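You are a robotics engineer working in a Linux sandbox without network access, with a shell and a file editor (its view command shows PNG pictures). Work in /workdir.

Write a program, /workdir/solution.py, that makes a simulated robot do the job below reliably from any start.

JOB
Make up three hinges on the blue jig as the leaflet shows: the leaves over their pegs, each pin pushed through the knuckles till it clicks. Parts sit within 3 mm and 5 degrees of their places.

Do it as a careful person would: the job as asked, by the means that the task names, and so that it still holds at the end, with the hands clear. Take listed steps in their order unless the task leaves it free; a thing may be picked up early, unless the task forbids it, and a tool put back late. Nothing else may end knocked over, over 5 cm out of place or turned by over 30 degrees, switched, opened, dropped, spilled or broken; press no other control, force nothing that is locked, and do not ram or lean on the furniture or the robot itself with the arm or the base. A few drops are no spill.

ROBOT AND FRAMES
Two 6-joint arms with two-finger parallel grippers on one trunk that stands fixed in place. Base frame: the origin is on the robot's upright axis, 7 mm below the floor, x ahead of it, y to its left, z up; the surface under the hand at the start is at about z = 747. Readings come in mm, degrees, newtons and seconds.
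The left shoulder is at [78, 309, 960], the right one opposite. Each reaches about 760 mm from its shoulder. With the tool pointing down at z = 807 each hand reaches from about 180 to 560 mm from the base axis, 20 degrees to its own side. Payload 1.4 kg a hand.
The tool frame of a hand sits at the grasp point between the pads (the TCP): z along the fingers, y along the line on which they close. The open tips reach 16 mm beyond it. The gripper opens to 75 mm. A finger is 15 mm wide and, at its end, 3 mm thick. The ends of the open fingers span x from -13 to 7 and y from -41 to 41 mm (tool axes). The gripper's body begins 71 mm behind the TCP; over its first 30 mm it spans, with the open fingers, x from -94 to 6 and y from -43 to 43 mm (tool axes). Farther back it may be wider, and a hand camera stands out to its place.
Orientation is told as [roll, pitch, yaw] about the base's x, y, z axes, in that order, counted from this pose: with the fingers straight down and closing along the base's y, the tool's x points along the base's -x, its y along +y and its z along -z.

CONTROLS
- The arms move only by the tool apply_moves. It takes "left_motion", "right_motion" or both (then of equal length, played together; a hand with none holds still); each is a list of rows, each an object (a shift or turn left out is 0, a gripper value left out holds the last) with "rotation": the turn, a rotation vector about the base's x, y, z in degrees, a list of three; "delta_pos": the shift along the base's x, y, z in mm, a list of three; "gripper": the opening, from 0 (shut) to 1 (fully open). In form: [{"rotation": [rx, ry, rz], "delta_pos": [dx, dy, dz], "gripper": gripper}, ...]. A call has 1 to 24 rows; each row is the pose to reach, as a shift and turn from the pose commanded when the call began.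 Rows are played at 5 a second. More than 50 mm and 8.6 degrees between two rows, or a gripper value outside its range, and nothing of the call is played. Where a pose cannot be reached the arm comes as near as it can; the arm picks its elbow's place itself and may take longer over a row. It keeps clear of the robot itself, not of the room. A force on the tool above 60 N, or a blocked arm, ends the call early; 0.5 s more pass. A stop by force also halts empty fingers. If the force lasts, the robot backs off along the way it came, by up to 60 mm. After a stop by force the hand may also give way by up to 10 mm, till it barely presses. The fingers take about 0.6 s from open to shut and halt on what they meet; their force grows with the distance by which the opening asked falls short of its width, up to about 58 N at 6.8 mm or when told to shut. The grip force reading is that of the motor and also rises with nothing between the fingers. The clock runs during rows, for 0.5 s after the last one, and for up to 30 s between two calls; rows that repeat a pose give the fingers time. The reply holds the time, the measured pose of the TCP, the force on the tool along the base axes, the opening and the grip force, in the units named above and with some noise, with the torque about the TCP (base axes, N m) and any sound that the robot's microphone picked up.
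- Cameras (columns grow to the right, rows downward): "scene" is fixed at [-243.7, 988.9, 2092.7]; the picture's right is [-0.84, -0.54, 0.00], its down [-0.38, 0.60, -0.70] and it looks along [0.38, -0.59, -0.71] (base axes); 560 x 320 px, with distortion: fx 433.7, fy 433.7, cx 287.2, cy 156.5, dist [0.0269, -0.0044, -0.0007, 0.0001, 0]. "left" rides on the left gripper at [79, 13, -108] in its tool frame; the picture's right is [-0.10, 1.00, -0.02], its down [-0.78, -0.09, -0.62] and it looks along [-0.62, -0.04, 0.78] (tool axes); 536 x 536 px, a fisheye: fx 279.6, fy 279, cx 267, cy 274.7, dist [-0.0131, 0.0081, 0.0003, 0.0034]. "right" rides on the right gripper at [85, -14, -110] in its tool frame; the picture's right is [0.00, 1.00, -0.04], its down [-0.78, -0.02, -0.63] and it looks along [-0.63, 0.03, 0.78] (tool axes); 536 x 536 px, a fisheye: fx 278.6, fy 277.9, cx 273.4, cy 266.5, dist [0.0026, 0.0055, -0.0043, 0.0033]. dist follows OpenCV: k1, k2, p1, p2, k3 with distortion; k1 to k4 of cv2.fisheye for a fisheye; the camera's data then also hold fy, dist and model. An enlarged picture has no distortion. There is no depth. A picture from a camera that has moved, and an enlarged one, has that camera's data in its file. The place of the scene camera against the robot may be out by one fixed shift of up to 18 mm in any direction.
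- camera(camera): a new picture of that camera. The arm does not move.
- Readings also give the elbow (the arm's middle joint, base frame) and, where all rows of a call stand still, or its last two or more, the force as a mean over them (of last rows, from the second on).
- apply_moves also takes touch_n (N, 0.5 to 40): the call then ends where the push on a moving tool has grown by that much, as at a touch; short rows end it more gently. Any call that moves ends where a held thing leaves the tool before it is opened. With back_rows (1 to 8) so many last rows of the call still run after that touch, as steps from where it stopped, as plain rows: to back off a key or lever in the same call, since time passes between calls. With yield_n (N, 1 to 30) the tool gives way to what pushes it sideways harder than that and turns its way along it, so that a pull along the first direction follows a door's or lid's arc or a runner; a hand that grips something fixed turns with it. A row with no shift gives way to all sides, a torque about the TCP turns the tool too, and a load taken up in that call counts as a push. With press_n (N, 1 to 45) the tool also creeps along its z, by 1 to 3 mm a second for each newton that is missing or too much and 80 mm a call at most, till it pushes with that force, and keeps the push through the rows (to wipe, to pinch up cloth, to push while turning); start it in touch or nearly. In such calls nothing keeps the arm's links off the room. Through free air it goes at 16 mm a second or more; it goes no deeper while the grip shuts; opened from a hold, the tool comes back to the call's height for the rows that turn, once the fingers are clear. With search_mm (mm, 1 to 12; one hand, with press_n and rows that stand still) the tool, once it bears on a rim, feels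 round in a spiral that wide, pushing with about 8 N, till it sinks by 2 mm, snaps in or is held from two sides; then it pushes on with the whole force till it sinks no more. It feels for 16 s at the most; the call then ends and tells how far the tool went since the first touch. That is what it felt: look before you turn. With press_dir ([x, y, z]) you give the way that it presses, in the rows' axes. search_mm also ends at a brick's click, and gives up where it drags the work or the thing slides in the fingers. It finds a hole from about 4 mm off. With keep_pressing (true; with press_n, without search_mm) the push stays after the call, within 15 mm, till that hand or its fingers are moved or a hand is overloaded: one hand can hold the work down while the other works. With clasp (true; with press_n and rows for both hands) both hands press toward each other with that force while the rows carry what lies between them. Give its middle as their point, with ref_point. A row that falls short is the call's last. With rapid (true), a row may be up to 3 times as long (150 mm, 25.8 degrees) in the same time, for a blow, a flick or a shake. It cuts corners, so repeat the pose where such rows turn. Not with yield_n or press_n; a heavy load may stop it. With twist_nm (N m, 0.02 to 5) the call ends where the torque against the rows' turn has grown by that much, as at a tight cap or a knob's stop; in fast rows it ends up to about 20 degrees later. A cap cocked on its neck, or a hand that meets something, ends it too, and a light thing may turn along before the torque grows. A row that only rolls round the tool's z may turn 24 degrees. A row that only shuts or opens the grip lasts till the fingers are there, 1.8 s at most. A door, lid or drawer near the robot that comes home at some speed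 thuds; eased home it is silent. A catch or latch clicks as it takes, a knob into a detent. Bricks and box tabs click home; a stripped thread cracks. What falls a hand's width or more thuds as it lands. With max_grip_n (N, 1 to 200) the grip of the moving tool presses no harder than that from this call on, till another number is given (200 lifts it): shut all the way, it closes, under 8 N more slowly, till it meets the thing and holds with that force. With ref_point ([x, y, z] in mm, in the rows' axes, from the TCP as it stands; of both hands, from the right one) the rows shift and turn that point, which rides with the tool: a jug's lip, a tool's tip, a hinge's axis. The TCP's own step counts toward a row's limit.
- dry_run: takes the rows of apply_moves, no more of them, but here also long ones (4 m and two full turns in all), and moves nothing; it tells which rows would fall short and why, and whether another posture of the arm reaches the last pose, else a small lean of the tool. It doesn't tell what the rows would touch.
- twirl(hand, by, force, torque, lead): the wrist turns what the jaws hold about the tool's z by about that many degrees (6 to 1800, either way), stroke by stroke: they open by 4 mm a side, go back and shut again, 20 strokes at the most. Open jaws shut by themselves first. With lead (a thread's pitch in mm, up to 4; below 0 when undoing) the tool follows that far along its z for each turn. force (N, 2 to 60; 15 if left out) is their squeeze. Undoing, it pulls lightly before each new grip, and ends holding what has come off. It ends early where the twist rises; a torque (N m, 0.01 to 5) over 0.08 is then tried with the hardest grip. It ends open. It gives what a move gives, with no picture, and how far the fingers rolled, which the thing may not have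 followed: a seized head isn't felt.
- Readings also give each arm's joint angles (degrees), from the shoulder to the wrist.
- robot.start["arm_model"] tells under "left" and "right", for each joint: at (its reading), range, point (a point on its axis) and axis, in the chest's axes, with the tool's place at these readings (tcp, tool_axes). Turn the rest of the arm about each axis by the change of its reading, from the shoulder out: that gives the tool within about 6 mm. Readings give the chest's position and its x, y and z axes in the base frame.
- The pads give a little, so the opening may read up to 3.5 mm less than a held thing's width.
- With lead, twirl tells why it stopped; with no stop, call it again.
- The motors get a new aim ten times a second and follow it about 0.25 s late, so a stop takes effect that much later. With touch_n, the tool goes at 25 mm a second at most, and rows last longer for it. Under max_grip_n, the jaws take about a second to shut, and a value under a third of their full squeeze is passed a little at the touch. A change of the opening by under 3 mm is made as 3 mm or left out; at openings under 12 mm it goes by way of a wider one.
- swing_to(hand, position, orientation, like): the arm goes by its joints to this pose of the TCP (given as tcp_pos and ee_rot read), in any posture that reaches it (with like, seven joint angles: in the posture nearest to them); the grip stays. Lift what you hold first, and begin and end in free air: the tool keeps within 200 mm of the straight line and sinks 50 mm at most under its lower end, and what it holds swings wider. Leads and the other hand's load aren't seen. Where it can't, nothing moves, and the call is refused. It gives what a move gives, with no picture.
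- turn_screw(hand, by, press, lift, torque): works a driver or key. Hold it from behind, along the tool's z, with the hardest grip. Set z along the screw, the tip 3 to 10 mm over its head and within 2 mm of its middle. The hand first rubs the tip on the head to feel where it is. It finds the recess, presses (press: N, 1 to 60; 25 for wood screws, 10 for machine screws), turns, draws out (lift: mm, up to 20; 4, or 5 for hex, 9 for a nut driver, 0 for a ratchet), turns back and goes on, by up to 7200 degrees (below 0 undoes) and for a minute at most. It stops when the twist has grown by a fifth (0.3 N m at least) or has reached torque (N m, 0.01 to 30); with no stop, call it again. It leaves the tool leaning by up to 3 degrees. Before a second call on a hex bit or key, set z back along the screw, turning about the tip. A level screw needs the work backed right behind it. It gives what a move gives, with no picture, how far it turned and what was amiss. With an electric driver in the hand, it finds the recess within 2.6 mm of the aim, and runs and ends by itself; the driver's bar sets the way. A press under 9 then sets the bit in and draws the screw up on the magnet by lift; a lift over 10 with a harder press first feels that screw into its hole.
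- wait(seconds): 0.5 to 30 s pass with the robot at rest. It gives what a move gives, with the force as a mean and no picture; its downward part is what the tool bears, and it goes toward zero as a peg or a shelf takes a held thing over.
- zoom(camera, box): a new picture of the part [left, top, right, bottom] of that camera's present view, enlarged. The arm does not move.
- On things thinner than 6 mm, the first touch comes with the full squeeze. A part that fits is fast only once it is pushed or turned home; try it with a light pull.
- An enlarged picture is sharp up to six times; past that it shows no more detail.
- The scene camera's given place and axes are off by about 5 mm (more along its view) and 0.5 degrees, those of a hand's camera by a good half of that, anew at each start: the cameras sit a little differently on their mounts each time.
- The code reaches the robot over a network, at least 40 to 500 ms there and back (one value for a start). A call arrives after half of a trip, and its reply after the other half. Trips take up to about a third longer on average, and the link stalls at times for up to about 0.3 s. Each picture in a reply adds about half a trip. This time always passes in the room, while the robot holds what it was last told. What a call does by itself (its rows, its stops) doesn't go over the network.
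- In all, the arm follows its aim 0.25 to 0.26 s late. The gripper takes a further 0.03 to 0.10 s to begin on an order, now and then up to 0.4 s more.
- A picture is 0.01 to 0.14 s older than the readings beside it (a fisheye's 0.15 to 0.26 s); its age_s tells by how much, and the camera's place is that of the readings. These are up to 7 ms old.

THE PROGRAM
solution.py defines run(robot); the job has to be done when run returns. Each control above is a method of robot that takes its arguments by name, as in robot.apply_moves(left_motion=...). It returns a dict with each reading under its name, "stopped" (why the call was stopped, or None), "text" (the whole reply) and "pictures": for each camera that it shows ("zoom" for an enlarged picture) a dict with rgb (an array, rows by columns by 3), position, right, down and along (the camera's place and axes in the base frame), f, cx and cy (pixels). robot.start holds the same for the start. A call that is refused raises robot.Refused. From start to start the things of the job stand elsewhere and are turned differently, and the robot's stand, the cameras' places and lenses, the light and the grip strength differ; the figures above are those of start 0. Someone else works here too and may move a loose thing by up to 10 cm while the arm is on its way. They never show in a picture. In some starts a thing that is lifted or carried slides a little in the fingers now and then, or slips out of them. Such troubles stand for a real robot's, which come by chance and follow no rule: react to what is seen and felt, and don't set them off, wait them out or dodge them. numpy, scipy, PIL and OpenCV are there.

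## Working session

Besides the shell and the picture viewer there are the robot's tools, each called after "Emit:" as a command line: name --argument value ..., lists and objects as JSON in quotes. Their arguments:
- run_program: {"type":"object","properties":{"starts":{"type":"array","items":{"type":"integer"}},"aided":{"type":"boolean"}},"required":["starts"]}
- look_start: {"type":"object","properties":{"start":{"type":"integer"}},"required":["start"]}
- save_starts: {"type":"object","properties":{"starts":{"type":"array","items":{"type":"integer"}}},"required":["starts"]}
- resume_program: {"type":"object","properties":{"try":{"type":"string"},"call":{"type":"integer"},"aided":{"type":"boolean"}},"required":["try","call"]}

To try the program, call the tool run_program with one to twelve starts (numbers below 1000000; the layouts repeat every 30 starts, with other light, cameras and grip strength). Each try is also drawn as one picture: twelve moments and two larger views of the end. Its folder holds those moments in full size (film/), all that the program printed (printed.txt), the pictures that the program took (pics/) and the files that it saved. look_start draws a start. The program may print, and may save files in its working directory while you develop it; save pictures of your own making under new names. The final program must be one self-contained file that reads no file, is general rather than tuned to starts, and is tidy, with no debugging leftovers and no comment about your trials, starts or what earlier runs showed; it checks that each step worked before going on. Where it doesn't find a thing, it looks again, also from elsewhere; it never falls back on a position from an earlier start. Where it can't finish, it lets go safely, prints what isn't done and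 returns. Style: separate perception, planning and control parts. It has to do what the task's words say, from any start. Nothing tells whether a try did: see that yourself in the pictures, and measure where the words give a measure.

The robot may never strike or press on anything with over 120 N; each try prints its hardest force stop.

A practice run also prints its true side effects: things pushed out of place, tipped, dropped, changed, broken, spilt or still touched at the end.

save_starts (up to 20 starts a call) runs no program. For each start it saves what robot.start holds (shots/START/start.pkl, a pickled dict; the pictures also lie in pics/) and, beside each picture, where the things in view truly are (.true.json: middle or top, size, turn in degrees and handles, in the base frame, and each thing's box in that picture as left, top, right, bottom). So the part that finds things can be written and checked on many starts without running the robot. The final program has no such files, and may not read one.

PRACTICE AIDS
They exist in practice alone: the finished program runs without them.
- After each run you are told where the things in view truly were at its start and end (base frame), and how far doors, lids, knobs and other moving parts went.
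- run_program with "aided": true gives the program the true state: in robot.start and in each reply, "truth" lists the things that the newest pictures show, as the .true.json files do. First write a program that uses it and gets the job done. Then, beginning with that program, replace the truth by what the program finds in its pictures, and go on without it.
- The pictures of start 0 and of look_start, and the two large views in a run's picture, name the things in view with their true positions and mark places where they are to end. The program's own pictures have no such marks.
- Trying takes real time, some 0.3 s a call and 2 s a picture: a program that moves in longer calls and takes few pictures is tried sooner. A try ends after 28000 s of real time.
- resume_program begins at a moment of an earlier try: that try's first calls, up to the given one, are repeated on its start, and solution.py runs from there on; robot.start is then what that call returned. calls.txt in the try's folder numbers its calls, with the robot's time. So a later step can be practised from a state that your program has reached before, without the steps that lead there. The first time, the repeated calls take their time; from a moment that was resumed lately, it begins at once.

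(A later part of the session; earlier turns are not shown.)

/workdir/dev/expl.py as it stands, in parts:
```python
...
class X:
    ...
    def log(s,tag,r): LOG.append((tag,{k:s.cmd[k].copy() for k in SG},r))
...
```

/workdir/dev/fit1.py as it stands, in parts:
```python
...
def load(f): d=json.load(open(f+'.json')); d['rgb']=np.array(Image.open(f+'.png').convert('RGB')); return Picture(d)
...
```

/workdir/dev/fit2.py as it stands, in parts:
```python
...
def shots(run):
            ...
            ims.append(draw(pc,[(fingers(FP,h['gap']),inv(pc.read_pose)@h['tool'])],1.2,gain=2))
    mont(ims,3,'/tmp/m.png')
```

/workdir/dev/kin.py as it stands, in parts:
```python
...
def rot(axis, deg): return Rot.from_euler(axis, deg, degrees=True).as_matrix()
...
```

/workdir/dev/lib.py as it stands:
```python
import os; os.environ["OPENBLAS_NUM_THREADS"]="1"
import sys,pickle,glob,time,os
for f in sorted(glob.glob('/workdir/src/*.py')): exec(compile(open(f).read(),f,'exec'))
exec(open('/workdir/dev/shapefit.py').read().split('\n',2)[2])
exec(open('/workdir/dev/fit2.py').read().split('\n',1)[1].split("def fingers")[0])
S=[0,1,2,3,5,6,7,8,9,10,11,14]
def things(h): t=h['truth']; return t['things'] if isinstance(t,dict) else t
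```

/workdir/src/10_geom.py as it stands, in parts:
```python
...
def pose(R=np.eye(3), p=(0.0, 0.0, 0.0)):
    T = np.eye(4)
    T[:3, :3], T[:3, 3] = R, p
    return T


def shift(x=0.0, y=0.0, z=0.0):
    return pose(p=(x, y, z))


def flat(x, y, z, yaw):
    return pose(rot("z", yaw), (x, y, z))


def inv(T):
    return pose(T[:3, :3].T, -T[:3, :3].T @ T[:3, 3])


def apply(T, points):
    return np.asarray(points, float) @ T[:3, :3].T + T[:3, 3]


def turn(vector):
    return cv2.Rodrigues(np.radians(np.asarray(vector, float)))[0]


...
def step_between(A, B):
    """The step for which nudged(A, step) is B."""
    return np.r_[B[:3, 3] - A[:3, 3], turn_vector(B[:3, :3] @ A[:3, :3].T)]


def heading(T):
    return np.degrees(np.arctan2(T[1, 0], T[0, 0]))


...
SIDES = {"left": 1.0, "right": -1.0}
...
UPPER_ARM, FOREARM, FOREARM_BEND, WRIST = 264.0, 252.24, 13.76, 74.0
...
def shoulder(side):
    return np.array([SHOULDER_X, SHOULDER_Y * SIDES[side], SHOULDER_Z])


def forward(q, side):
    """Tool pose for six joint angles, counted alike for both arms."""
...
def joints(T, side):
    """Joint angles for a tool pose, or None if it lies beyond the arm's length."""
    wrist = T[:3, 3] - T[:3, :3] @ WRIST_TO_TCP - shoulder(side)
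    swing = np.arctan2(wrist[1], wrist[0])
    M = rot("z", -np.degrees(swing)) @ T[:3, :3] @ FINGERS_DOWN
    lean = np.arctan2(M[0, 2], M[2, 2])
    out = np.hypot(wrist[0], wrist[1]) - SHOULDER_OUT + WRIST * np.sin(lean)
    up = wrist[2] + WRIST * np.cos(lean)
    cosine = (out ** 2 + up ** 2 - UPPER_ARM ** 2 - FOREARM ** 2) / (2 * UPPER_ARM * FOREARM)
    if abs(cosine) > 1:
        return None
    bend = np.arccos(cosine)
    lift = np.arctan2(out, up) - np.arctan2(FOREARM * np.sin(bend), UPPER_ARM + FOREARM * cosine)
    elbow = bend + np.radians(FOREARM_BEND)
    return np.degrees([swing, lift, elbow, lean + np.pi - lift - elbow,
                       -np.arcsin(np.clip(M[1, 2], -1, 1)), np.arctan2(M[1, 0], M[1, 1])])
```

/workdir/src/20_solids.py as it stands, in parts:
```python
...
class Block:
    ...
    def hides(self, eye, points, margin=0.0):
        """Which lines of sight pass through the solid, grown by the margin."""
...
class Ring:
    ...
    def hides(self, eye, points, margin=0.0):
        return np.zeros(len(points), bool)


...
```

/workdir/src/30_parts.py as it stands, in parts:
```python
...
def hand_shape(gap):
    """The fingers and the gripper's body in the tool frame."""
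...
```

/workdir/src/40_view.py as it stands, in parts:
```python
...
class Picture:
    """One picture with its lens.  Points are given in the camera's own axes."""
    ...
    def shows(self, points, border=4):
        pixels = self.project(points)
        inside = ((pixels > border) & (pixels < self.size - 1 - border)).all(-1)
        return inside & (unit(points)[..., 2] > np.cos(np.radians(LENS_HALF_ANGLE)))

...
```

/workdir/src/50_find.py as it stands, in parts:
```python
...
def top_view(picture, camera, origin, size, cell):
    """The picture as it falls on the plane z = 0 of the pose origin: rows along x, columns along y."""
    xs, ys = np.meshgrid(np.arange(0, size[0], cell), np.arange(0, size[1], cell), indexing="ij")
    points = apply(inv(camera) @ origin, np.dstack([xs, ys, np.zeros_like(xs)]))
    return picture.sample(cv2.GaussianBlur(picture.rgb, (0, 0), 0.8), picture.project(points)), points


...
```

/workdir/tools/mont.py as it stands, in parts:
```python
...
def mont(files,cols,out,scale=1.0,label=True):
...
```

```bash
cd /workdir && cat runs/005*/printed.txt | cut -c1-150 | sed -n 1,50p; sed -n 10,45p runs/004*/printed.txt | cut -c1-150
```

```text
 2.6 [ 463.9 -118.4  810.4] [-6.1  1.6  0.4] [ 0.43 -0.39  0.5   0.62  0.16 -0.11] [-3.3, -1.0, 0.0] 
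same 3.6 [ 463.8 -118.3  810.5] [-6.2  1.7  0.5] [ 0.43 -0.49  0.6   0.62  0.26 -0.11] [-2.0, -0.4, -0.3] 
same 4.5 [ 463.8 -118.3  810.5] [-6.2  1.7  0.5] [ 0.43 -0.49  0.6   0.62  0.26 -0.11] [-1.3, -0.7, 0.7] 
same 5.4 [ 463.8 -118.3  810.5] [-6.2  1.7  0.5] [ 0.43 -0.49  0.6   0.62  0.26 -0.11] [-0.6, -1.3, -0.3] 
same 6.3 [ 463.8 -118.3  810.5] [-6.2  1.7  0.5] [ 0.43 -0.49  0.6   0.62  0.26 -0.11] [-1.4, -0.7, -0.2] 
same 7.3 [ 463.8 -118.3  810.5] [-6.2  1.7  0.5] [ 0.43 -0.49  0.6   0.62  0.26 -0.11] [-1.4, -1.3, 1.4] 
eps 8.2 [ 463.8 -118.3  810.5] [-6.2  1.7  0.5] [ 0.43 -0.49  0.61  0.61  0.26 -0.11] [-2.3, -0.5, 0.9] 
eps 9.1 [ 463.8 -118.3  810.5] [-6.2  1.7  0.5] [ 0.43 -0.49  0.61  0.61  0.26 -0.11] [-1.4, -0.6, 0.7] 
eps 10.1 [ 463.8 -118.3  810.5] [-6.2  1.7  0.5] [ 0.43 -0.49  0.61  0.61  0.26 -0.1 ] [-1.6, -0.8, -0.1] 
eps 11.0 [ 463.8 -118.3  810.5] [-6.2  1.7  0.5] [ 0.43 -0.49  0.61  0.61  0.26 -0.1 ] [-1.4, -0.1, 0.4] 
eps 11.9 [ 463.8 -118.3  810.5] [-6.2  1.7  0.5] [ 0.43 -0.49  0.61  0.61  0.26 -0.1 ] [-0.7, -0.7, -0.2] 
y 12.8 [ 465.4 -116.8  810.7] [-4.6  2.9  0.7] [ 0.5  -0.21  0.15  0.59  0.17 -0.07] [-5.4, -2.8, 0.4] 
y 13.8 [ 466.1 -117.8  810.8] [-3.9  1.6  0.8] [ 0.26 -0.24  0.2   0.56  0.28 -0.04] [-2.0, -0.8, 0.3] 
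y 14.7 [ 468.7 -117.3  811. ] [-1.3  1.8  1. ] [ 0.23  0.03 -0.35  0.63  0.29 -0.  ] [-1.7, -0.6, 0.4] 
y 15.6 [ 468.7 -117.2  811.1] [-1.3  1.6  1.1] [ 0.19  0.01 -0.31  0.61  0.3   0.03] [-1.0, -0.1, 0.7] 
y 16.5 [ 468.6 -117.   811. ] [-1.4  1.5  1. ] [ 0.15 -0.02 -0.26  0.48  0.31  0.07] [-0.3, -0.6, 0.4] 
y 17.5 [ 468.6 -117.1  811. ] [-1.4  1.1  1. ] [ 0.12 -0.05 -0.21  0.45  0.32  0.1 ] [-2.2, -0.3, 1.3] 
y 18.4 [ 468.6 -117.1  811. ] [-1.4  0.8  1. ] [ 0.08 -0.07 -0.16  0.42  0.33  0.14] [-0.9, -0.2, 0.6] 
y 19.3 [ 469.  -116.8  810.3] [-1.   0.8  0.3] [ 0.05  0.1  -0.22  0.49  0.34  0.17] [-2.0, 0.0, -0.2] 
y 20.2 [ 469.  -116.8  810.3] [-1.   0.5  0.3] [ 0.01  0.07 -0.17  0.47  0.35  0.21] [-1.5, -0.6, 0.1] 
y 21.1 [ 469.8 -116.4  810.4] [-0.2  0.6  0.4] [-0.02  0.14 -0.42  0.54  0.36  0.24] [-2.2, -0.1, 0.8] 
y 22.1 [ 469.8 -116.4  810.4] [-0.2  0.3  0.4] [-0.06  0.12 -0.37  0.51  0.37  0.28] [-1.2, -0.5, 0.4] 
y 23.0 [ 469.8 -116.4  810.4] [-0.2  0.   0.4] [-0.1   0.09 -0.32  0.48  0.38  0.31] [-1.5, -0.1, -0.8] 
y 23.9 [ 469.6 -115.9  810.4] [-0.4  0.2  0.4] [-0.03  0.06 -0.27  0.45  0.29  0.25] [-2.7, -0.4, 0.8] 
y 24.8 [ 469.6 -115.9  810.4] [-0.4 -0.1  0.4] [-0.07  0.03 -0.23  0.43  0.4   0.28] [-1.5, -1.0, -0.1] 
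y 25.8 [ 469.6 -115.9  810.4] [-0.4 -0.4  0.4] [-0.1   0.01 -0.18  0.4   0.41  0.32] [-2.6, 0.2, 0.3] 
y 26.7 [ 470.4 -115.   810.8] [0.4 0.2 0.8] [-0.14  0.18 -0.53  0.47  0.42  0.35] [-1.2, -0.2, -0.6] 
z 27.6 [ 470.4 -115.   810.8] [0.4 0.2 0.4] [-0.14  0.22 -0.5   0.4   0.42  0.35] [-2.2, 0.1, -0.1] 
z 28.5 [ 470.  -115.5  810.8] [ 0.  -0.3  0. ] [-0.14  0.26 -0.46  0.53  0.42  0.35] [-1.1, -0.7, 0.1] 
z 29.4 [ 469.2 -115.6  810.7] [-0.8 -0.4 -0.5] [-0.14  0.3  -0.43  0.65  0.42  0.35] [-1.0, -1.4, -0.7] 
z 30.4 [ 469.2 -115.6  810.6] [-0.8 -0.4 -1. ] [-0.14  0.34 -0.4   0.58  0.42  0.35] [-1.0, 0.0, 0.3] 
z 31.4 [ 469.2 -115.6  810.6] [-0.8 -0.4 -1.4] [-0.14  0.37 -0.36  0.51  0.42  0.35] [-1.2, -0.9, -0.6] 
z 32.4 [ 469.2 -115.6  810.6] [-0.8 -0.4 -1.8] [-0.14  0.41 -0.33  0.44  0.42  0.35] [-1.1, -0.4, -0.6] 
z 33.3 [ 469.2 -115.6  810.6] [-0.8 -0.4 -2.2] [-0.14  0.45 -0.3   0.37  0.42  0.35] [-1.3, -0.5, -0.2] 
z 34.2 [ 469.6 -115.7  811.2] [-0.4 -0.5 -2. ] [-0.14  0.49 -0.46  0.49  0.42  0.35] [0.2, -0.1, -0.7] 
z 35.1 [ 469.4 -115.8  811.7] [-0.6 -0.6 -1.9] [-0.14  0.53 -0.53  0.62  0.42  0.35] [-1.2, -0.3, -0.4] 
z 36.1 [ 469.3 -115.8  811.5] [-0.7 -0.6 -2.5] [-0.14  0.57 -0.49  0.55  0.42  0.35] [-1.5, 0.0, -0.5] 
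z 37.0 [ 469.3 -115.8  811.5] [-0.7 -0.6 -2.9] [-0.14  0.6  -0.46  0.48  0.42  0.35] [-0.5, -1.7, 0.0] 
z 37.9 [ 468.7 -115.9  811.3] [-1.3 -0.7 -3.5] [-0.14  0.64 -0.43  0.5   0.42  0.35] [-0.2, -0.6, -0.8] 
z 38.9 [ 468.7 -115.9  811.3] [-1.3 -0.7 -3.9] [-0.14  0.68 -0.39  0.43  0.42  0.35] [-0.4, -0.2, -1.1] 
z 39.8 [ 468.4 -116.   811.8] [-1.6 -0.8 -3.8] [-0.14  0.62 -0.36  0.46  0.42  0.35] [1.4, 0.9, -0.8] 
z 40.7 [ 469.2 -115.2  813.6] [-0.8  0.  -2.4] [-0.04  0.66 -0.62  0.69  0.42  0.35] [-0.6, -0.7, -1.0] 
z 41.6 [ 469.3 -115.3  813.7] [-0.7 -0.1 -2.7] [-0.14  0.69 -0.59  0.61  0.42  0.35] [0.7, -0.1, -0.5] 
fromtop 44.0 [ 469.1 -120.   811.6] [-0.9  0.   1.6] [-0.07  0.11 -0.7   1.12  0.26  0.09] [-1.5, -0.8, -0.2] 
fromtop 46.3 [ 471.2 -119.1  812. ] [1.2 0.9 2. ] [-0.07  0.31 -1.2   1.12  0.26  0.19] [-0.3, 0.8, 0.5] 
fromtop 48.6 [ 470.8 -120.1  812.3] [ 0.8 -0.1  2.3] [-0.17  0.01 -0.7   0.82  0.26  0.19] [-1.1, 0.2, 0.5] 
fromtop 51.0 [ 470.3 -119.1  812.1] [0.3 0.9 2.1] [ 0.03  0.11 -0.8   1.02  0.26  0.19] [-0.3, -0.2, 0.7] 
fromtop 53.3 [ 470.  -120.3  812.5] [ 0.  -0.3  2.5] [-0.07  0.11 -0.7   1.02  0.26  0.19] [0.4, -0.5, -0.3] 
fromtop 55.6 [ 471.2 -120.4  813.9] [ 1.2 -0.4  3.9] [-0.17 -0.09 -0.8   1.02  0.26  0.19] [0.6, 0.4, 1.3] 
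diag 58.5 [ 470.3 -120.7  811.3] [ 0.3 -0.7  1.3] [-0.17  0.11 -0.6   0.82  0.26  0.29] [-2.5, -0.8, -0.7] 
left_joint angles: [-31.6, 5.0, 0.0, 101.1, 73.9, 90.4, -31.7]
left_elbow: [95.9, 322.0, 1223.1]
right_tcp_pos: [475.0, -78.7, 861.0]
right_ee_rot: [-0.4, -19.1, -10.5]
right_ft_force: [-5.3, -2.8, 0.2]
right_ft_torque: [0.01, -0.02, 0.03]
right_finger_gap: 75.0
right_grip_force: 0.0
right_joint angles: [29.2, 41.7, 0.0, 74.1, 49.5, 102.4, 38.2]
right_elbow: [230.8, -205.1, 1156.9]
right joints allow a turn about the tool's z of: [80.0, -160.0]
chest position: [0.1, 0.1, 959.9]
chest axes: [[1.0, 0.0, 0.0], [0.0, 1.0, 0.0], [0.0, 0.0, 1.0]]
pic 0.91 taken ['stopped', 'text', 'taken', 'truth', 'pictures']
right 0.68 [-1.2  0.6  0.4] [ 0.11  0.4  -0.92  1.03 -0.02 -0.12] [-8.8, -4.3, -0.4] []
pic 0.74 taken ['stopped', 'text', 'taken', 'truth', 'pictures']
pic 0.83 1.63 times; it has an f, cx and cy of its own ['stopped', 'text', '1.63 times; it has an f, cx and cy of its own', 'truth', 'pictures']
pic 0.76 5.82 times; it has an f, cx and cy of its own ['stopped', 'text', '5.82 times; it has an f, cx and cy of its own', 'truth', 'pictures']
right 0.8 [-1.  -2.  -3.3] [-0.12  0.53 -0.28  0.4  -0.2   0.01] [4.8, 1.8, -1.2] []
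pic 0.98 taken ['stopped', 'text', 'taken', 'truth', 'pictures']
pic 0.67 1.63 times; it has an f, cx and cy of its own ['stopped', 'text', '1.63 times; it has an f, cx and cy of its own', 'truth', 'pictures']
right 1.0 [0.5 0.9 0.8] [ 0.25  0.33 -0.78  0.62 -0.38 -0.15] [-2.6, 0.0, 0.9] []
pic 0.72 taken ['stopped', 'text', 'taken', 'truth', 'pictures']
pic 0.73 1.63 times; it has an f, cx and cy of its own ['stopped', 'text', '1.63 times; it has an f, cx and cy of its own', 'truth', 'pictures']
pic 0.51 3.19 times; it has an f, cx and cy of its own ['stopped', 'text', '3.19 times; it has an f, cx and cy of its own', 'truth', 'pictures']
right 0.96 [ 1.9  1.4 -3.5] [ 0.36  1.18 -0.94  0.29 -0.24 -0.16] [6.4, -1.6, -1.9] []
pic 0.89 taken ['stopped', 'text', 'taken', 'truth', 'pictures']
pic 0.62 1.63 times; it has an f, cx and cy of its own ['stopped', 'text', '1.63 times; it has an f, cx and cy of its own', 'truth', 'pictures']
pic 0.44 3.19 times; it has an f, cx and cy of its own ['stopped', 'text', '3.19 times; it has an f, cx and cy of its own', 'truth', 'pictures']
left 2.14 [1.  0.3 2.1] [-0.12  0.01 -0.49  0.36  0.48 -0.25] [-9.8, 2.6, 0.1] []
pic 1.06 taken ['stopped', 'text', 'taken', 'truth', 'pictures']
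pic 0.64 1.62 times; it has an f, cx and cy of its own ['stopped', 'text', '1.62 times; it has an f, cx and cy of its own', 'truth', 'pictures']
pic 0.43 2.65 times; it has an f, cx and cy of its own ['stopped', 'text', '2.65 times; it has an f, cx and cy of its own', 'truth', 'pictures']
left 0.94 [-0.2  2.7 -3. ] [ 0.21  0.64 -0.32  0.26  0.28 -0.41] [3.6, -1.0, -0.2] []
pic 0.72 taken ['stopped', 'text', 'taken', 'truth', 'pictures']
pic 0.8 1.62 times; it has an f, cx and cy of its own ['stopped', 'text', '1.62 times; it has an f, cx and cy of its own', 'truth', 'pictures']
```

```bash
cd /workdir && cat > src/45_calib.py <<'E'
# ======================================================================================
# Perception: where the hands truly are.  The joints read off by some degrees and give
# under their load; sightings of the fixed jig tell by how much, and the parts' scale.
# ======================================================================================

ERROR_SPREAD = np.array([3.0] * 6 + [2.0] * 4 + [1.0] * 6)
SIGHTING_SPREAD = np.array([0.8, 0.8, 0.8, 0.25, 0.25, 0.25])
USUAL_SCALE = 1.05


def true_tool(q, errors, side):
    """Tool pose for the joint readings q, given joint offsets, sags and two small shifts."""
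    upper, fore, wrist = np.sin(np.radians([q[1], q[1] + q[2] - FOREARM_BEND, q[1:4].sum()]))
    hand = forward(np.r_[0.0, q[1:]], side)[:3, :3] @ [0.1, 0.0, 1.0]
    wrist = 0.6 * wrist + 0.4 * hand[0]
    loads = np.array([0.55 * upper + 0.35 * fore + 0.1 * wrist, 0.8 * fore + 0.2 * wrist, wrist, -hand[1]])
    angles = q + errors[:6] + np.r_[0.0, errors[6:10] * loads, 0.0]
    return shift(*errors[10:13]) @ forward(angles, side) @ shift(*errors[13:16])


class Calibration:
    def __init__(self):
        self.errors = {side: np.zeros(len(ERROR_SPREAD)) for side in SIDES}
        self.mounts = {}  # the tool's pose in its camera's axes
        self.jig, self.scale, self.sightings = None, USUAL_SCALE, []

    def true(self, reading, side):
        return true_tool(joints(reading, side), self.errors[side], side)

    def reading(self, T, side):
        """What the arm reads when its tool is truly at T."""
        wanted = joints(T, side)
        q = wanted
        for _ in range(3):
            q = q + wanted - joints(true_tool(q, self.errors[side], side), side)
        return forward(q, side)

    def add(self, side, reading, seen):
        """Take in the jig's pose as seen by a hand's camera, and fit everything anew."""
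        self.sightings.append((side, joints(reading, side), seen[:3, :3], seen[:3, 3] / self.scale))
        jig = reading @ inv(self.mounts[side]) @ seen if self.jig is None else self.jig
        start = np.r_[jig[:3, 3], heading(jig), self.scale, np.ravel(list(self.errors.values()))]
        self.jig, self.scale, self.errors = self.unpack(least_squares(self.misfit, start, x_scale="jac", ftol=1e-4).x)

    @staticmethod
    def unpack(values):
        return flat(*values[:4]), values[4], dict(zip(SIDES, values[5:].reshape(2, -1)))

    def misfit(self, values):
        jig, scale, errors = self.unpack(values)
        rows = [[(scale - USUAL_SCALE) / 0.05]] + [error / ERROR_SPREAD for error in errors.values()]
        for side, q, R, p in self.sightings:
            seen = jig @ inv(pose(R, p * scale)) @ self.mounts[side]
            miss = step_between(true_tool(q, errors[side], side), seen) / SIGHTING_SPREAD
            rows.append(miss / (1 + miss @ miss / 12) ** 0.33)
        return np.concatenate(rows)


E
python - <<'E'
s=open('src/10_geom.py').read()
s=s.replace('''    """Joint angles for a tool pose, or None if it lies beyond the arm's length."""''','''    """Joint angles for a tool pose; the arm is straight for one that lies beyond its length."""''')
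s=s.replace('''    if abs(cosine) > 1:
        return None
    bend = np.arccos(cosine)
''','''    bend = np.arccos(min(max(cosine, -1.0), 1.0))
''').replace("UPPER_ARM + FOREARM * cosine)","UPPER_ARM + FOREARM * np.cos(bend))")
open('src/10_geom.py','w').write(s)
E
cat > dev/cal1.py <<'E'
exec(open('/workdir/dev/lib.py').read())
R=pickle.load(open('/tmp/jigfits.pkl','rb')); C={}
for s in S:
    H=shots(f'008_start{s}'); sc,X,out=R[s]; c=Calibration(); c.mounts=X; t=time.time(); line=''
    for i,T,score,d in out:
        if i%18==11: continue
        h=H[i]; T=pose(T[:3,:3],T[:3,3]/sc*c.scale)
        if c.jig is not None: e=step_between(np.eye(4),inv(c.jig)@c.true(h['tool'],h['side'])@inv(X[h['side']])@T); line+=f' {np.linalg.norm(e[:3]):.0f}/{np.linalg.norm(e[3:]):.1f}'
        c.add(h['side'],h['tool'],T)
    e=np.array([step_between(true_tool(q,c.errors[sd],sd),c.jig@inv(pose(R_,p*c.scale))@X[sd]) for sd,q,R_,p in c.sightings])
    print(s,round(c.scale/sc,3),np.median(abs(e),0),abs(e).max(0),round(time.time()-t,1),line); C[s]=(c.errors,c.mounts,c.jig,c.scale)
pickle.dump(C,open('/tmp/cals.pkl','wb'))
E
python dev/cal1.py
```

```text
0 1.001 [0.18 0.42 0.13 0.05 0.15 0.06] [1.24 1.21 1.96 0.22 0.86 0.24] 2.1  7/0.7 1/0.4 1/0.2 1/0.4 2/0.2 30/5.6 2/0.3 2/1.0 2/0.1 1/0.4 1/0.1
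1 1.002 [0.51 0.57 0.91 0.09 0.09 0.1 ] [1.77 4.01 1.85 0.21 0.42 0.48] 2.7  6/1.3 9/0.7 5/0.4 3/0.2 8/0.8 26/3.2 4/0.4 4/0.5 1/0.2 2/0.4 1/0.2
2 1.001 [0.36 0.29 0.43 0.08 0.17 0.1 ] [0.62 0.92 1.2  0.14 0.45 0.29] 2.1  3/0.3 3/0.5 2/0.2 1/0.3 1/0.2 14/1.4 2/0.8 1/0.4 1/0.6 2/0.3 1/0.3
3 1.01 [0.34 0.55 0.33 0.09 0.13 0.07] [0.6  1.54 1.04 0.22 0.53 0.23] 1.9  2/0.9 3/0.4 1/0.4 2/0.4 2/0.4 10/1.9 4/0.7 1/0.5 2/0.2 2/0.3 3/0.3
5 1.01 [0.33 0.48 0.27 0.09 0.16 0.08] [0.86 1.5  0.96 0.31 0.41 0.29] 2.1  11/0.7 2/0.6 1/0.2 1/0.5 1/0.6 24/1.1 5/0.4 2/0.5 4/0.2 2/0.4 2/0.6
6 1.011 [0.25 0.28 0.24 0.09 0.08 0.09] [0.66 0.71 0.74 0.2  0.38 0.27] 1.7  1/0.2 1/0.4 2/0.5 1/0.1 1/0.3 19/2.5 1/0.5 1/0.4 1/0.4 1/0.5 2/0.2
7 1.005 [0.94 0.5  0.35 0.19 0.29 0.14] [6.82 2.52 2.91 0.35 0.77 0.58] 2.6  17/1.1 6/0.7 7/1.3 8/1.1 3/0.7 31/7.1 5/0.5 2/0.4 2/0.4 1/0.8 1/0.4
8 1.002 [0.29 0.5  0.48 0.14 0.14 0.09] [0.97 1.39 1.02 0.25 0.53 0.17] 1.7  3/0.5 9/0.7 2/0.3 1/0.5 1/0.5 27/2.4 1/0.0 4/0.6 2/0.4 3/0.2
9 1.004 [0.18 0.69 0.29 0.06 0.16 0.09] [0.63 1.65 1.47 0.11 0.36 0.21] 2.1  5/0.9 4/0.4 1/0.1 2/0.6 2/0.3 14/0.8 3/0.2 3/0.3 1/0.4 1/0.4 1/0.1
10 1.007 [0.28 0.75 0.45 0.07 0.18 0.1 ] [1.76 9.28 1.14 0.17 0.58 1.1 ] 2.4  5/1.2 5/0.7 3/0.8 4/0.5 13/1.3 13/2.8 2/0.4 4/0.6 3/0.4 2/0.5 1/0.2
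11 1.008 [0.3  0.42 0.28 0.09 0.13 0.08] [0.59 1.58 1.08 0.44 0.51 0.26] 2.1  1/0.7 4/0.4 1/0.3 2/0.2 1/0.4 17/4.1 4/0.6 2/0.7 2/0.4 2/0.3 2/0.2
14 1.001 [0.39 0.47 0.7  0.1  0.14 0.1 ] [1.29 0.74 1.03 0.25 0.75 0.23] 1.8  3/0.0 6/0.8 2/0.4 2/0.2 18/3.6 3/0.9 2/0.5 1/0.6 2/0.8 1/0.5
```

```bash
cd /workdir && cat > dev/cal2.py <<'E'
exec(open('/workdir/dev/lib.py').read())
R=pickle.load(open('/tmp/jigfits.pkl','rb')); C=pickle.load(open('/tmp/cals.pkl','rb'))
for s in (1,7,10,0,8):
    H=shots(f'008_start{s}'); sc,X,out=R[s]; er,_,J,scale=C[s]
    D=[]
    for i,T,_,d in out:
        if i%18==11: continue
        sd=H[i]['side']; q=joints(H[i]['tool'],sd); D.append((sd,q,pose(T[:3,:3],T[:3,3]/sc),np.sign(q-joints(H[i-1]['tool'],sd))))
        if s in (7,10): print(i,sd,q.round(0),step_between(true_tool(q,er[sd],sd),J@inv(pose(T[:3,:3],T[:3,3]/sc*scale))@X[sd]), np.abs(H[i]['tool']@inv(X[sd])-Picture(H[i]['data']).read_pose).max().round(2))
    def res(x,sg,raw=False):
        Jx=flat(*x[:4]); o=[]
        for sd,q,T,dr in D:
            k=x[5:].reshape(2,-1)[int(sd=='right')]
            tool=true_tool(q+k[16:22]*(q-[0,40,70,45,0,0])/50+k[22:28]*dr,k[:16],sd)
            B=pose(p=shoulder(sd)); tool=B@pose(turn(k[28:31]))@inv(B)@tool@pose(turn(k[31:34]))
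            o.append(step_between(tool,Jx@inv(pose(T[:3,:3],T[:3,3]*x[4]))@X[sd]))
        if raw: return np.array(o)
        return np.r_[(np.array(o)/SIGHTING_SPREAD).ravel(),x[5:]/np.tile(sg,2)]
    for name,a in (('none',(0,0,0,0)),('gain',(2,0,0,0)),('lash',(0,.5,0,0)),('base',(0,0,2,0)),('toolrot',(0,0,0,2))):
        sg=np.r_[ERROR_SPREAD,[a[0]]*6,[a[1]]*6,[a[2]]*3,[a[3]]*3]+1e-3
        r=least_squares(res,np.r_[J[:3,3],heading(J),scale,er['left'],np.zeros(18),er['right'],np.zeros(18)],args=(sg,),x_scale='jac')
        print(s,name,round(r.cost,1),res(r.x,sg,True).std(0),[k[16:][sg[16:]>.01].round(1) for k in r.x[5:].reshape(2,-1)])
E
python dev/cal2.py
```

```text
1 none 49.6 [0.69 1.36 1.11 0.11 0.19 0.24] [array([], dtype=float64), array([], dtype=float64)]
1 gain 39.9 [0.71 1.14 0.95 0.12 0.17 0.18] [array([-1.5,  0.2, -0.9,  0.4,  0.2, -0.4]), array([-0.6, -0.6, -0.7, -0.1,  0.1, -0.1])]
1 lash 38.0 [0.75 0.87 1.02 0.13 0.2  0.23] [array([-0.1,  0.2,  0.2,  0.2,  0.1,  0. ]), array([-0.1, -0.1,  0. ,  0. , -0.1, -0. ])]
1 base 47.0 [0.64 1.25 1.11 0.12 0.2  0.23] [array([-1. , -0.5,  0.1]), array([-0.4,  0.2, -0.2])]
1 toolrot 46.0 [0.59 1.33 1.1  0.1  0.15 0.24] [array([0.4, 0.1, 0.2]), array([-0.9, -0.2, -0.6])]
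1 left [-23.  20.  93.  44.  10.  21.] [-3.02 -2.52  2.91  0.25  0.77 -0.58] 2.62
6 left [-42.  54.  41.  75.   8.  38.] [-1.7  -0.3  -1.11 -0.24 -0.42 -0.44] 2.49
7 left [-40.  64.  38.  66.  -1.  -9.] [ 0.79  0.33 -0.58  0.21  0.24 -0.  ] 2.53
8 left [-41.  60.  53.  54.  20.  55.] [-6.82 -2.2   1.54 -0.11 -0.25 -0.36] 2.73
9 left [-38.  70.  37.  54.  13.  32.] [ 1.14 -0.99  0.27  0.09 -0.34  0.3 ] 2.93
10 left [-49.  74.  31.  46.  26.  39.] [ 1.15  1.53  0.04 -0.32  0.19  0.1 ] 2.34
19 right [ 23.  20.  92.  44. -10. -21.] [ 0.48 -1.21  1.16 -0.02  0.4  -0.19] 3.71
24 right [ 13.  20.  98.  51.  -4. -17.] [ 0.01  0.5  -0.31  0.11 -0.01  0.19] 3.43
25 right [14. 37. 86. 52.  2. 27.] [ 0.62 -0.45  0.4   0.34  0.34  0.04] 4.14
26 right [ 14.  30. 106.  25. -15. -35.] [-0.35  0.37 -0.26  0.03 -0.05 -0.08] 4.44
27 right [ 11.  41.  94.  26.  -6. -14.] [-1.08  0.5  -0.19 -0.35 -0.4  -0.08] 3.6
28 right [ 23.  41.  93.  24. -12. -25.] [ 0.35  0.14 -0.18 -0.17 -0.19 -0.08] 4.18
7 none 82.3 [1.75 1.   0.87 0.24 0.39 0.24] [array([], dtype=float64), array([], dtype=float64)]
7 gain 62.1 [1.54 0.67 0.99 0.19 0.3  0.22] [array([-2.1, -0.7, -0.4, -0.8, -0.8, -0.3]), array([-1.2, -0.5, -0. ,  0.2,  1.7,  0. ])]
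7 lash 68.7 [1.31 1.17 0.76 0.27 0.39 0.18] [array([ 0.1,  0.3,  0.4,  0. , -0.2,  0. ]), array([-0.1,  0. ,  0.1,  0. , -0. ,  0. ])]
7 base 78.3 [1.67 0.98 0.88 0.26 0.36 0.26] [array([ 0. , -1. , -0.7]), array([ 0.5, -0.2, -0.8])]
7 toolrot 76.2 [1.76 1.   0.82 0.2  0.33 0.26] [array([ 0.8,  0.1, -1.4]), array([ 0.2, -0.6,  0.9])]
1 left [-23.  20.  92.  45.  10.  21.] [-0.14  0.45  0.08 -0.05  0.21  0.1 ] 3.74
6 left [-33.  44.  59.  69.   8.  43.] [-0.27 -0.19 -0.84 -0.08 -0.14 -0.34] 3.74
7 left [-31.  65.  33.  76.   1.  -4.] [ 0.14  3.19 -0.64  0.08  0.58  0.38] 3.72
8 left [-33.  52.  67.  51.  21.  61.] [ 0.12 -0.88  0.36  0.07 -0.09  0.01] 3.81
9 left [-28.  61.  55.  49.  13.  37.] [ 0.3  -3.37  1.14 -0.06 -0.41 -0.18] 3.99
10 left [-39.  76.  25.  59.  22.  45.] [ 1.76  9.28 -0.78  0.04  0.11  1.1 ] 3.49
19 right [ 23.  20.  92.  45. -10. -21.] [ 0.74 -0.55 -0.02  0.1   0.24 -0.06] 5.66
24 right [ 21.  39.  68.  62.  -3. -11.] [-0.13  0.71  0.08  0.17 -0.07  0.1 ] 5.99
25 right [22. 59. 45. 71.  2. 32.] [ 1.28 -1.36 -0.64 -0.03  0.47 -0.25] 6.74
26 right [ 22.  45.  79.  35. -12. -29.] [-0.4   0.79  0.27 -0.09 -0.09  0.01] 5.69
27 right [20. 59. 59. 43. -4. -9.] [-0.9   0.43  0.53 -0.14 -0.26 -0.01] 5.56
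28 right [ 31.  57.  62.  37.  -9. -19.] [-0.09 -0.68 -0.29 -0.03 -0.16  0.05] 5.07
10 none 90.4 [0.82 2.24 0.47 0.18 0.31 0.32] [array([], dtype=float64), array([], dtype=float64)]
10 gain 55.4 [0.54 1.59 0.55 0.14 0.25 0.27] [array([-3.9, -1.2, -1.4,  0.5, -0.3, -0.4]), array([-1.2, -0.8, -1.3, -0.8,  0.4, -0.3])]
10 lash 66.6 [0.83 1.68 0.43 0.16 0.31 0.29] [array([-0.2,  0.1,  0.1,  0.3,  0. , -0. ]), array([-0.1, -0.1, -0.1, -0.1, -0.1, -0. ])]
10 base 85.5 [0.74 2.06 0.5  0.23 0.31 0.32] [array([-1.5, -2.7,  0.6]), array([ 0.2, -0.6,  0.6])]
10 toolrot 86.1 [0.86 2.22 0.52 0.14 0.24 0.32] [array([ 0.5,  0.3, -1.2]), array([-0.4, -0.4,  0.9])]
0 none 18.6 [0.43 0.56 0.56 0.09 0.26 0.09] [array([], dtype=float64), array([], dtype=float64)]
0 gain 17.2 [0.4  0.57 0.49 0.1  0.25 0.1 ] [array([-0.3, -0.3, -0.3, -0.1,  0.6,  0. ]), array([-0.4,  0.3,  0.1,  0. ,  1.1,  0. ])]
0 lash 15.9 [0.37 0.41 0.52 0.11 0.25 0.07] [array([-0.1, -0. , -0. ,  0. ,  0. ,  0. ]), array([-0. , -0.1, -0.1,  0. , -0. , -0. ])]
0 base 18.0 [0.43 0.5  0.59 0.1  0.25 0.09] [array([-0.4, -0.1, -0.5]), array([-0.1, -0.3, -0.2])]
0 toolrot 14.1 [0.37 0.57 0.42 0.09 0.2  0.11] [array([0. , 0.2, 0.2]), array([-0.8, -0.6, -0.3])]
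8 none 20.2 [0.42 0.73 0.58 0.16 0.24 0.11] [array([], dtype=float64), array([], dtype=float64)]
8 gain 17.2 [0.38 0.62 0.57 0.15 0.22 0.11] [array([-0.6,  0.2,  0.2,  0.5,  0.9,  0. ]), array([-0.9, -0.3, -0.2,  0.2,  0.5,  0.1])]
8 lash 13.1 [0.22 0.35 0.53 0.14 0.22 0.09] [array([-0. , -0.1, -0.1,  0. ,  0.1,  0. ]), array([-0.2, -0. , -0.1, -0. , -0.1, -0.1])]
8 base 16.4 [0.52 0.48 0.42 0.13 0.23 0.12] [array([-0.6, -0.4, -0. ]), array([-0.4, -0.8,  0.5])]
8 toolrot 18.7 [0.42 0.71 0.59 0.16 0.2  0.12] [array([ 0.4, -0.3, -0.3]), array([-0.2,  0.1,  0.3])]
```

```bash
cd /workdir && python - <<'E'
s=open('src/45_calib.py').read()
s=s.replace("[3.0] * 6 + [2.0] * 4 + [1.0] * 6)","[3.0] * 6 + [1.5] * 6 + [2.0] * 4 + [1.0] * 6)\nUSUAL_POSTURE = np.array([0.0, 45.0, 70.0, 45.0, 0.0, 0.0])")
s=s.replace("angles = q + errors[:6] + np.r_[0.0, errors[6:10] * loads, 0.0]","angles = q + errors[:6] + errors[6:12] * (q - USUAL_POSTURE) / 50 + np.r_[0.0, errors[12:16] * loads, 0.0]")
s=s.replace("shift(*errors[10:13]) @ forward(angles, side) @ shift(*errors[13:16])","shift(*errors[16:19]) @ forward(angles, side) @ shift(*errors[19:22])")
s=s.replace("given joint offsets, sags and two small shifts","given the joints' offsets, gains and sags and two shifts")
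open('src/45_calib.py','w').write(s)
E
cat >> src/50_find.py <<'E'
def oblongs(colours, seen, cell, length, width):
    """Grey oblongs of that size in a top view, as (merit, x, y, yaw), best first."""
    tone = np.sqrt(colours + 8.0)
    slopes = np.stack([cv2.Sobel(tone, -1, 0, 1), cv2.Sobel(tone, -1, 1, 0)], -1) / 4
    grey = np.exp(-(np.log(tone[..., 0] / tone[..., 2]) / 0.17) ** 2) * seen
    half = int(np.hypot(length, width) / 2 / cell) + 2
    xs, ys = np.mgrid[-half:half + 1, -half:half + 1] * cell

    def mean_over(image, weights):
        return cv2.filter2D(image.astype(np.float32), -1, (weights / weights.sum()).astype(np.float32))

    def clarity(slope, other):
        excess = np.maximum(slope - 1.5 * other, 0) ** 2 * seen
        return excess / (excess + 0.5)

    yaws, merits = np.arange(-90, 90, 4.0), []
    for yaw in yaws:
        axes = rot("z", yaw)[:2, :2].astype(np.float32)
        along, across = np.abs(xs * axes[0, 0] + ys * axes[1, 0]), np.abs(xs * axes[0, 1] + ys * axes[1, 1])
        lengthwise, crosswise = (np.sqrt(((slopes[..., 0] * a + slopes[..., 1] * b) ** 2) @ np.ones(3, np.float32))
                                 for a, b in axes.T)
        sides = mean_over(clarity(crosswise, lengthwise), np.exp(-((across - width / 2) / cell) ** 2) * (along < length / 2))
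        ends = mean_over(clarity(lengthwise, crosswise), np.exp(-((along - length / 2) / cell) ** 2) * (across < width / 2))
        inside = mean_over(grey, 1.0 * (along < length / 2 - cell) * (across < width / 2 - cell))
        merits.append((length * sides + 1.5 * width * ends) / (length + 1.5 * width) * (0.25 + 0.75 * inside))
    merit, best, found = np.max(merits, 0), np.argmax(merits, 0), []
    while merit.max() > 0.2 and len(found) < 12:
        row, column = np.unravel_index(merit.argmax(), merit.shape)
        yaw = yaws[best[row, column]]
        found.append((merit[row, column], row * cell, column * cell, yaw))
        taken = cv2.boxPoints(((float(column), float(row)), ((width + 14) / cell, length / cell), -yaw))
        cv2.fillConvexPoly(merit, taken.round().astype(np.int32), 0.0)
    return found


E
python dev/cal1.py | cut -c1-90
cat > dev/find1.py <<'E'
exec(open('/workdir/dev/lib.py').read())
C=pickle.load(open('/tmp/cals.pkl','rb')); ims=[]
for s in S:
    H=shots(f'008_start{s}'); c=Calibration(); c.errors,c.mounts,c.jig,c.scale=C[s]
    for i in (12,30):
        h=H[i]; sd=h['side']; pc=Picture(h['data']); cam=c.true(h['tool'],sd)@inv(c.mounts[sd])
        O=c.jig@shift(-90,SIDES[sd]*310-190,-6*c.scale); cell=1.5; t=time.time()
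        col,pts=top_view(pc,cam,O,(250,380),cell); seen=pc.shows(pts)&~hand_shape(75).hides(inv(c.mounts[sd])[:3,3],apply(inv(c.mounts[sd]),pts.reshape(-1,3)),2).reshape(pts.shape[:2])
        F=oblongs(col,seen,cell,70*c.scale,28.8*c.scale); im=np.clip(col*1.5,0,255).astype(np.uint8)
        for m,x,y,yaw in F:
            cv2.polylines(im,[cv2.boxPoints(((y/cell,x/cell),(28.8*c.scale/cell,70*c.scale/cell),-yaw)).round().astype(np.int32)],True,(0,255,0),1); cv2.putText(im,f'{m*100:.0f}',(int(y/cell)-8,int(x/cell)),0,.4,(255,255,0))
        ims.append(im)
print(time.time()-t)
mont(ims,4,'/tmp/m.png',1.5)
E
python dev/find1.py
```

```text
0 0.999 [0.19 0.34 0.09 0.05 0.15 0.03] [1.14 1.2  1.86 0.24 0.87 0.26] 2.9  7/0.6 2/0.6 2
1 0.992 [0.41 0.54 0.59 0.07 0.16 0.07] [1.79 3.47 1.95 0.29 0.3  0.47] 3.3  7/1.3 11/0.8 
2 0.993 [0.21 0.25 0.24 0.06 0.15 0.06] [0.69 1.09 0.79 0.17 0.35 0.27] 2.6  3/0.3 3/0.4 1
3 1.007 [0.23 0.47 0.26 0.1  0.16 0.06] [0.5  1.57 1.05 0.21 0.4  0.18] 2.6  2/0.9 2/0.5 3
5 1.005 [0.31 0.39 0.34 0.08 0.12 0.07] [1.09 1.46 0.86 0.33 0.45 0.35] 2.8  11/0.8 3/0.6 
6 1.01 [0.23 0.2  0.18 0.07 0.07 0.08] [0.73 0.45 0.75 0.2  0.33 0.27] 2.4  1/0.2 1/0.4 2/
7 0.998 [0.45 0.37 0.76 0.13 0.27 0.08] [5.73 2.02 2.82 0.38 0.55 0.5 ] 3.0  17/1.3 6/0.1 
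8 0.998 [0.35 0.31 0.54 0.15 0.16 0.09] [0.69 1.25 0.96 0.24 0.51 0.18] 2.3  3/0.5 9/0.9 2
9 0.999 [0.23 0.47 0.26 0.05 0.16 0.05] [0.54 1.57 1.61 0.11 0.36 0.23] 2.6  5/1.0 5/0.6 0
10 0.989 [0.3  0.67 0.34 0.09 0.25 0.09] [1.32 7.54 1.19 0.25 0.39 0.89] 3.0  6/1.1 6/0.9 
11 1.004 [0.31 0.56 0.26 0.09 0.09 0.04] [0.52 1.5  1.07 0.4  0.42 0.25] 2.9  1/0.7 4/0.9 
14 0.996 [0.4  0.34 0.32 0.1  0.09 0.04] [1.21 0.68 1.06 0.28 0.54 0.23] 2.2  3/0.1 5/0.7 
0.2532472610473633
```

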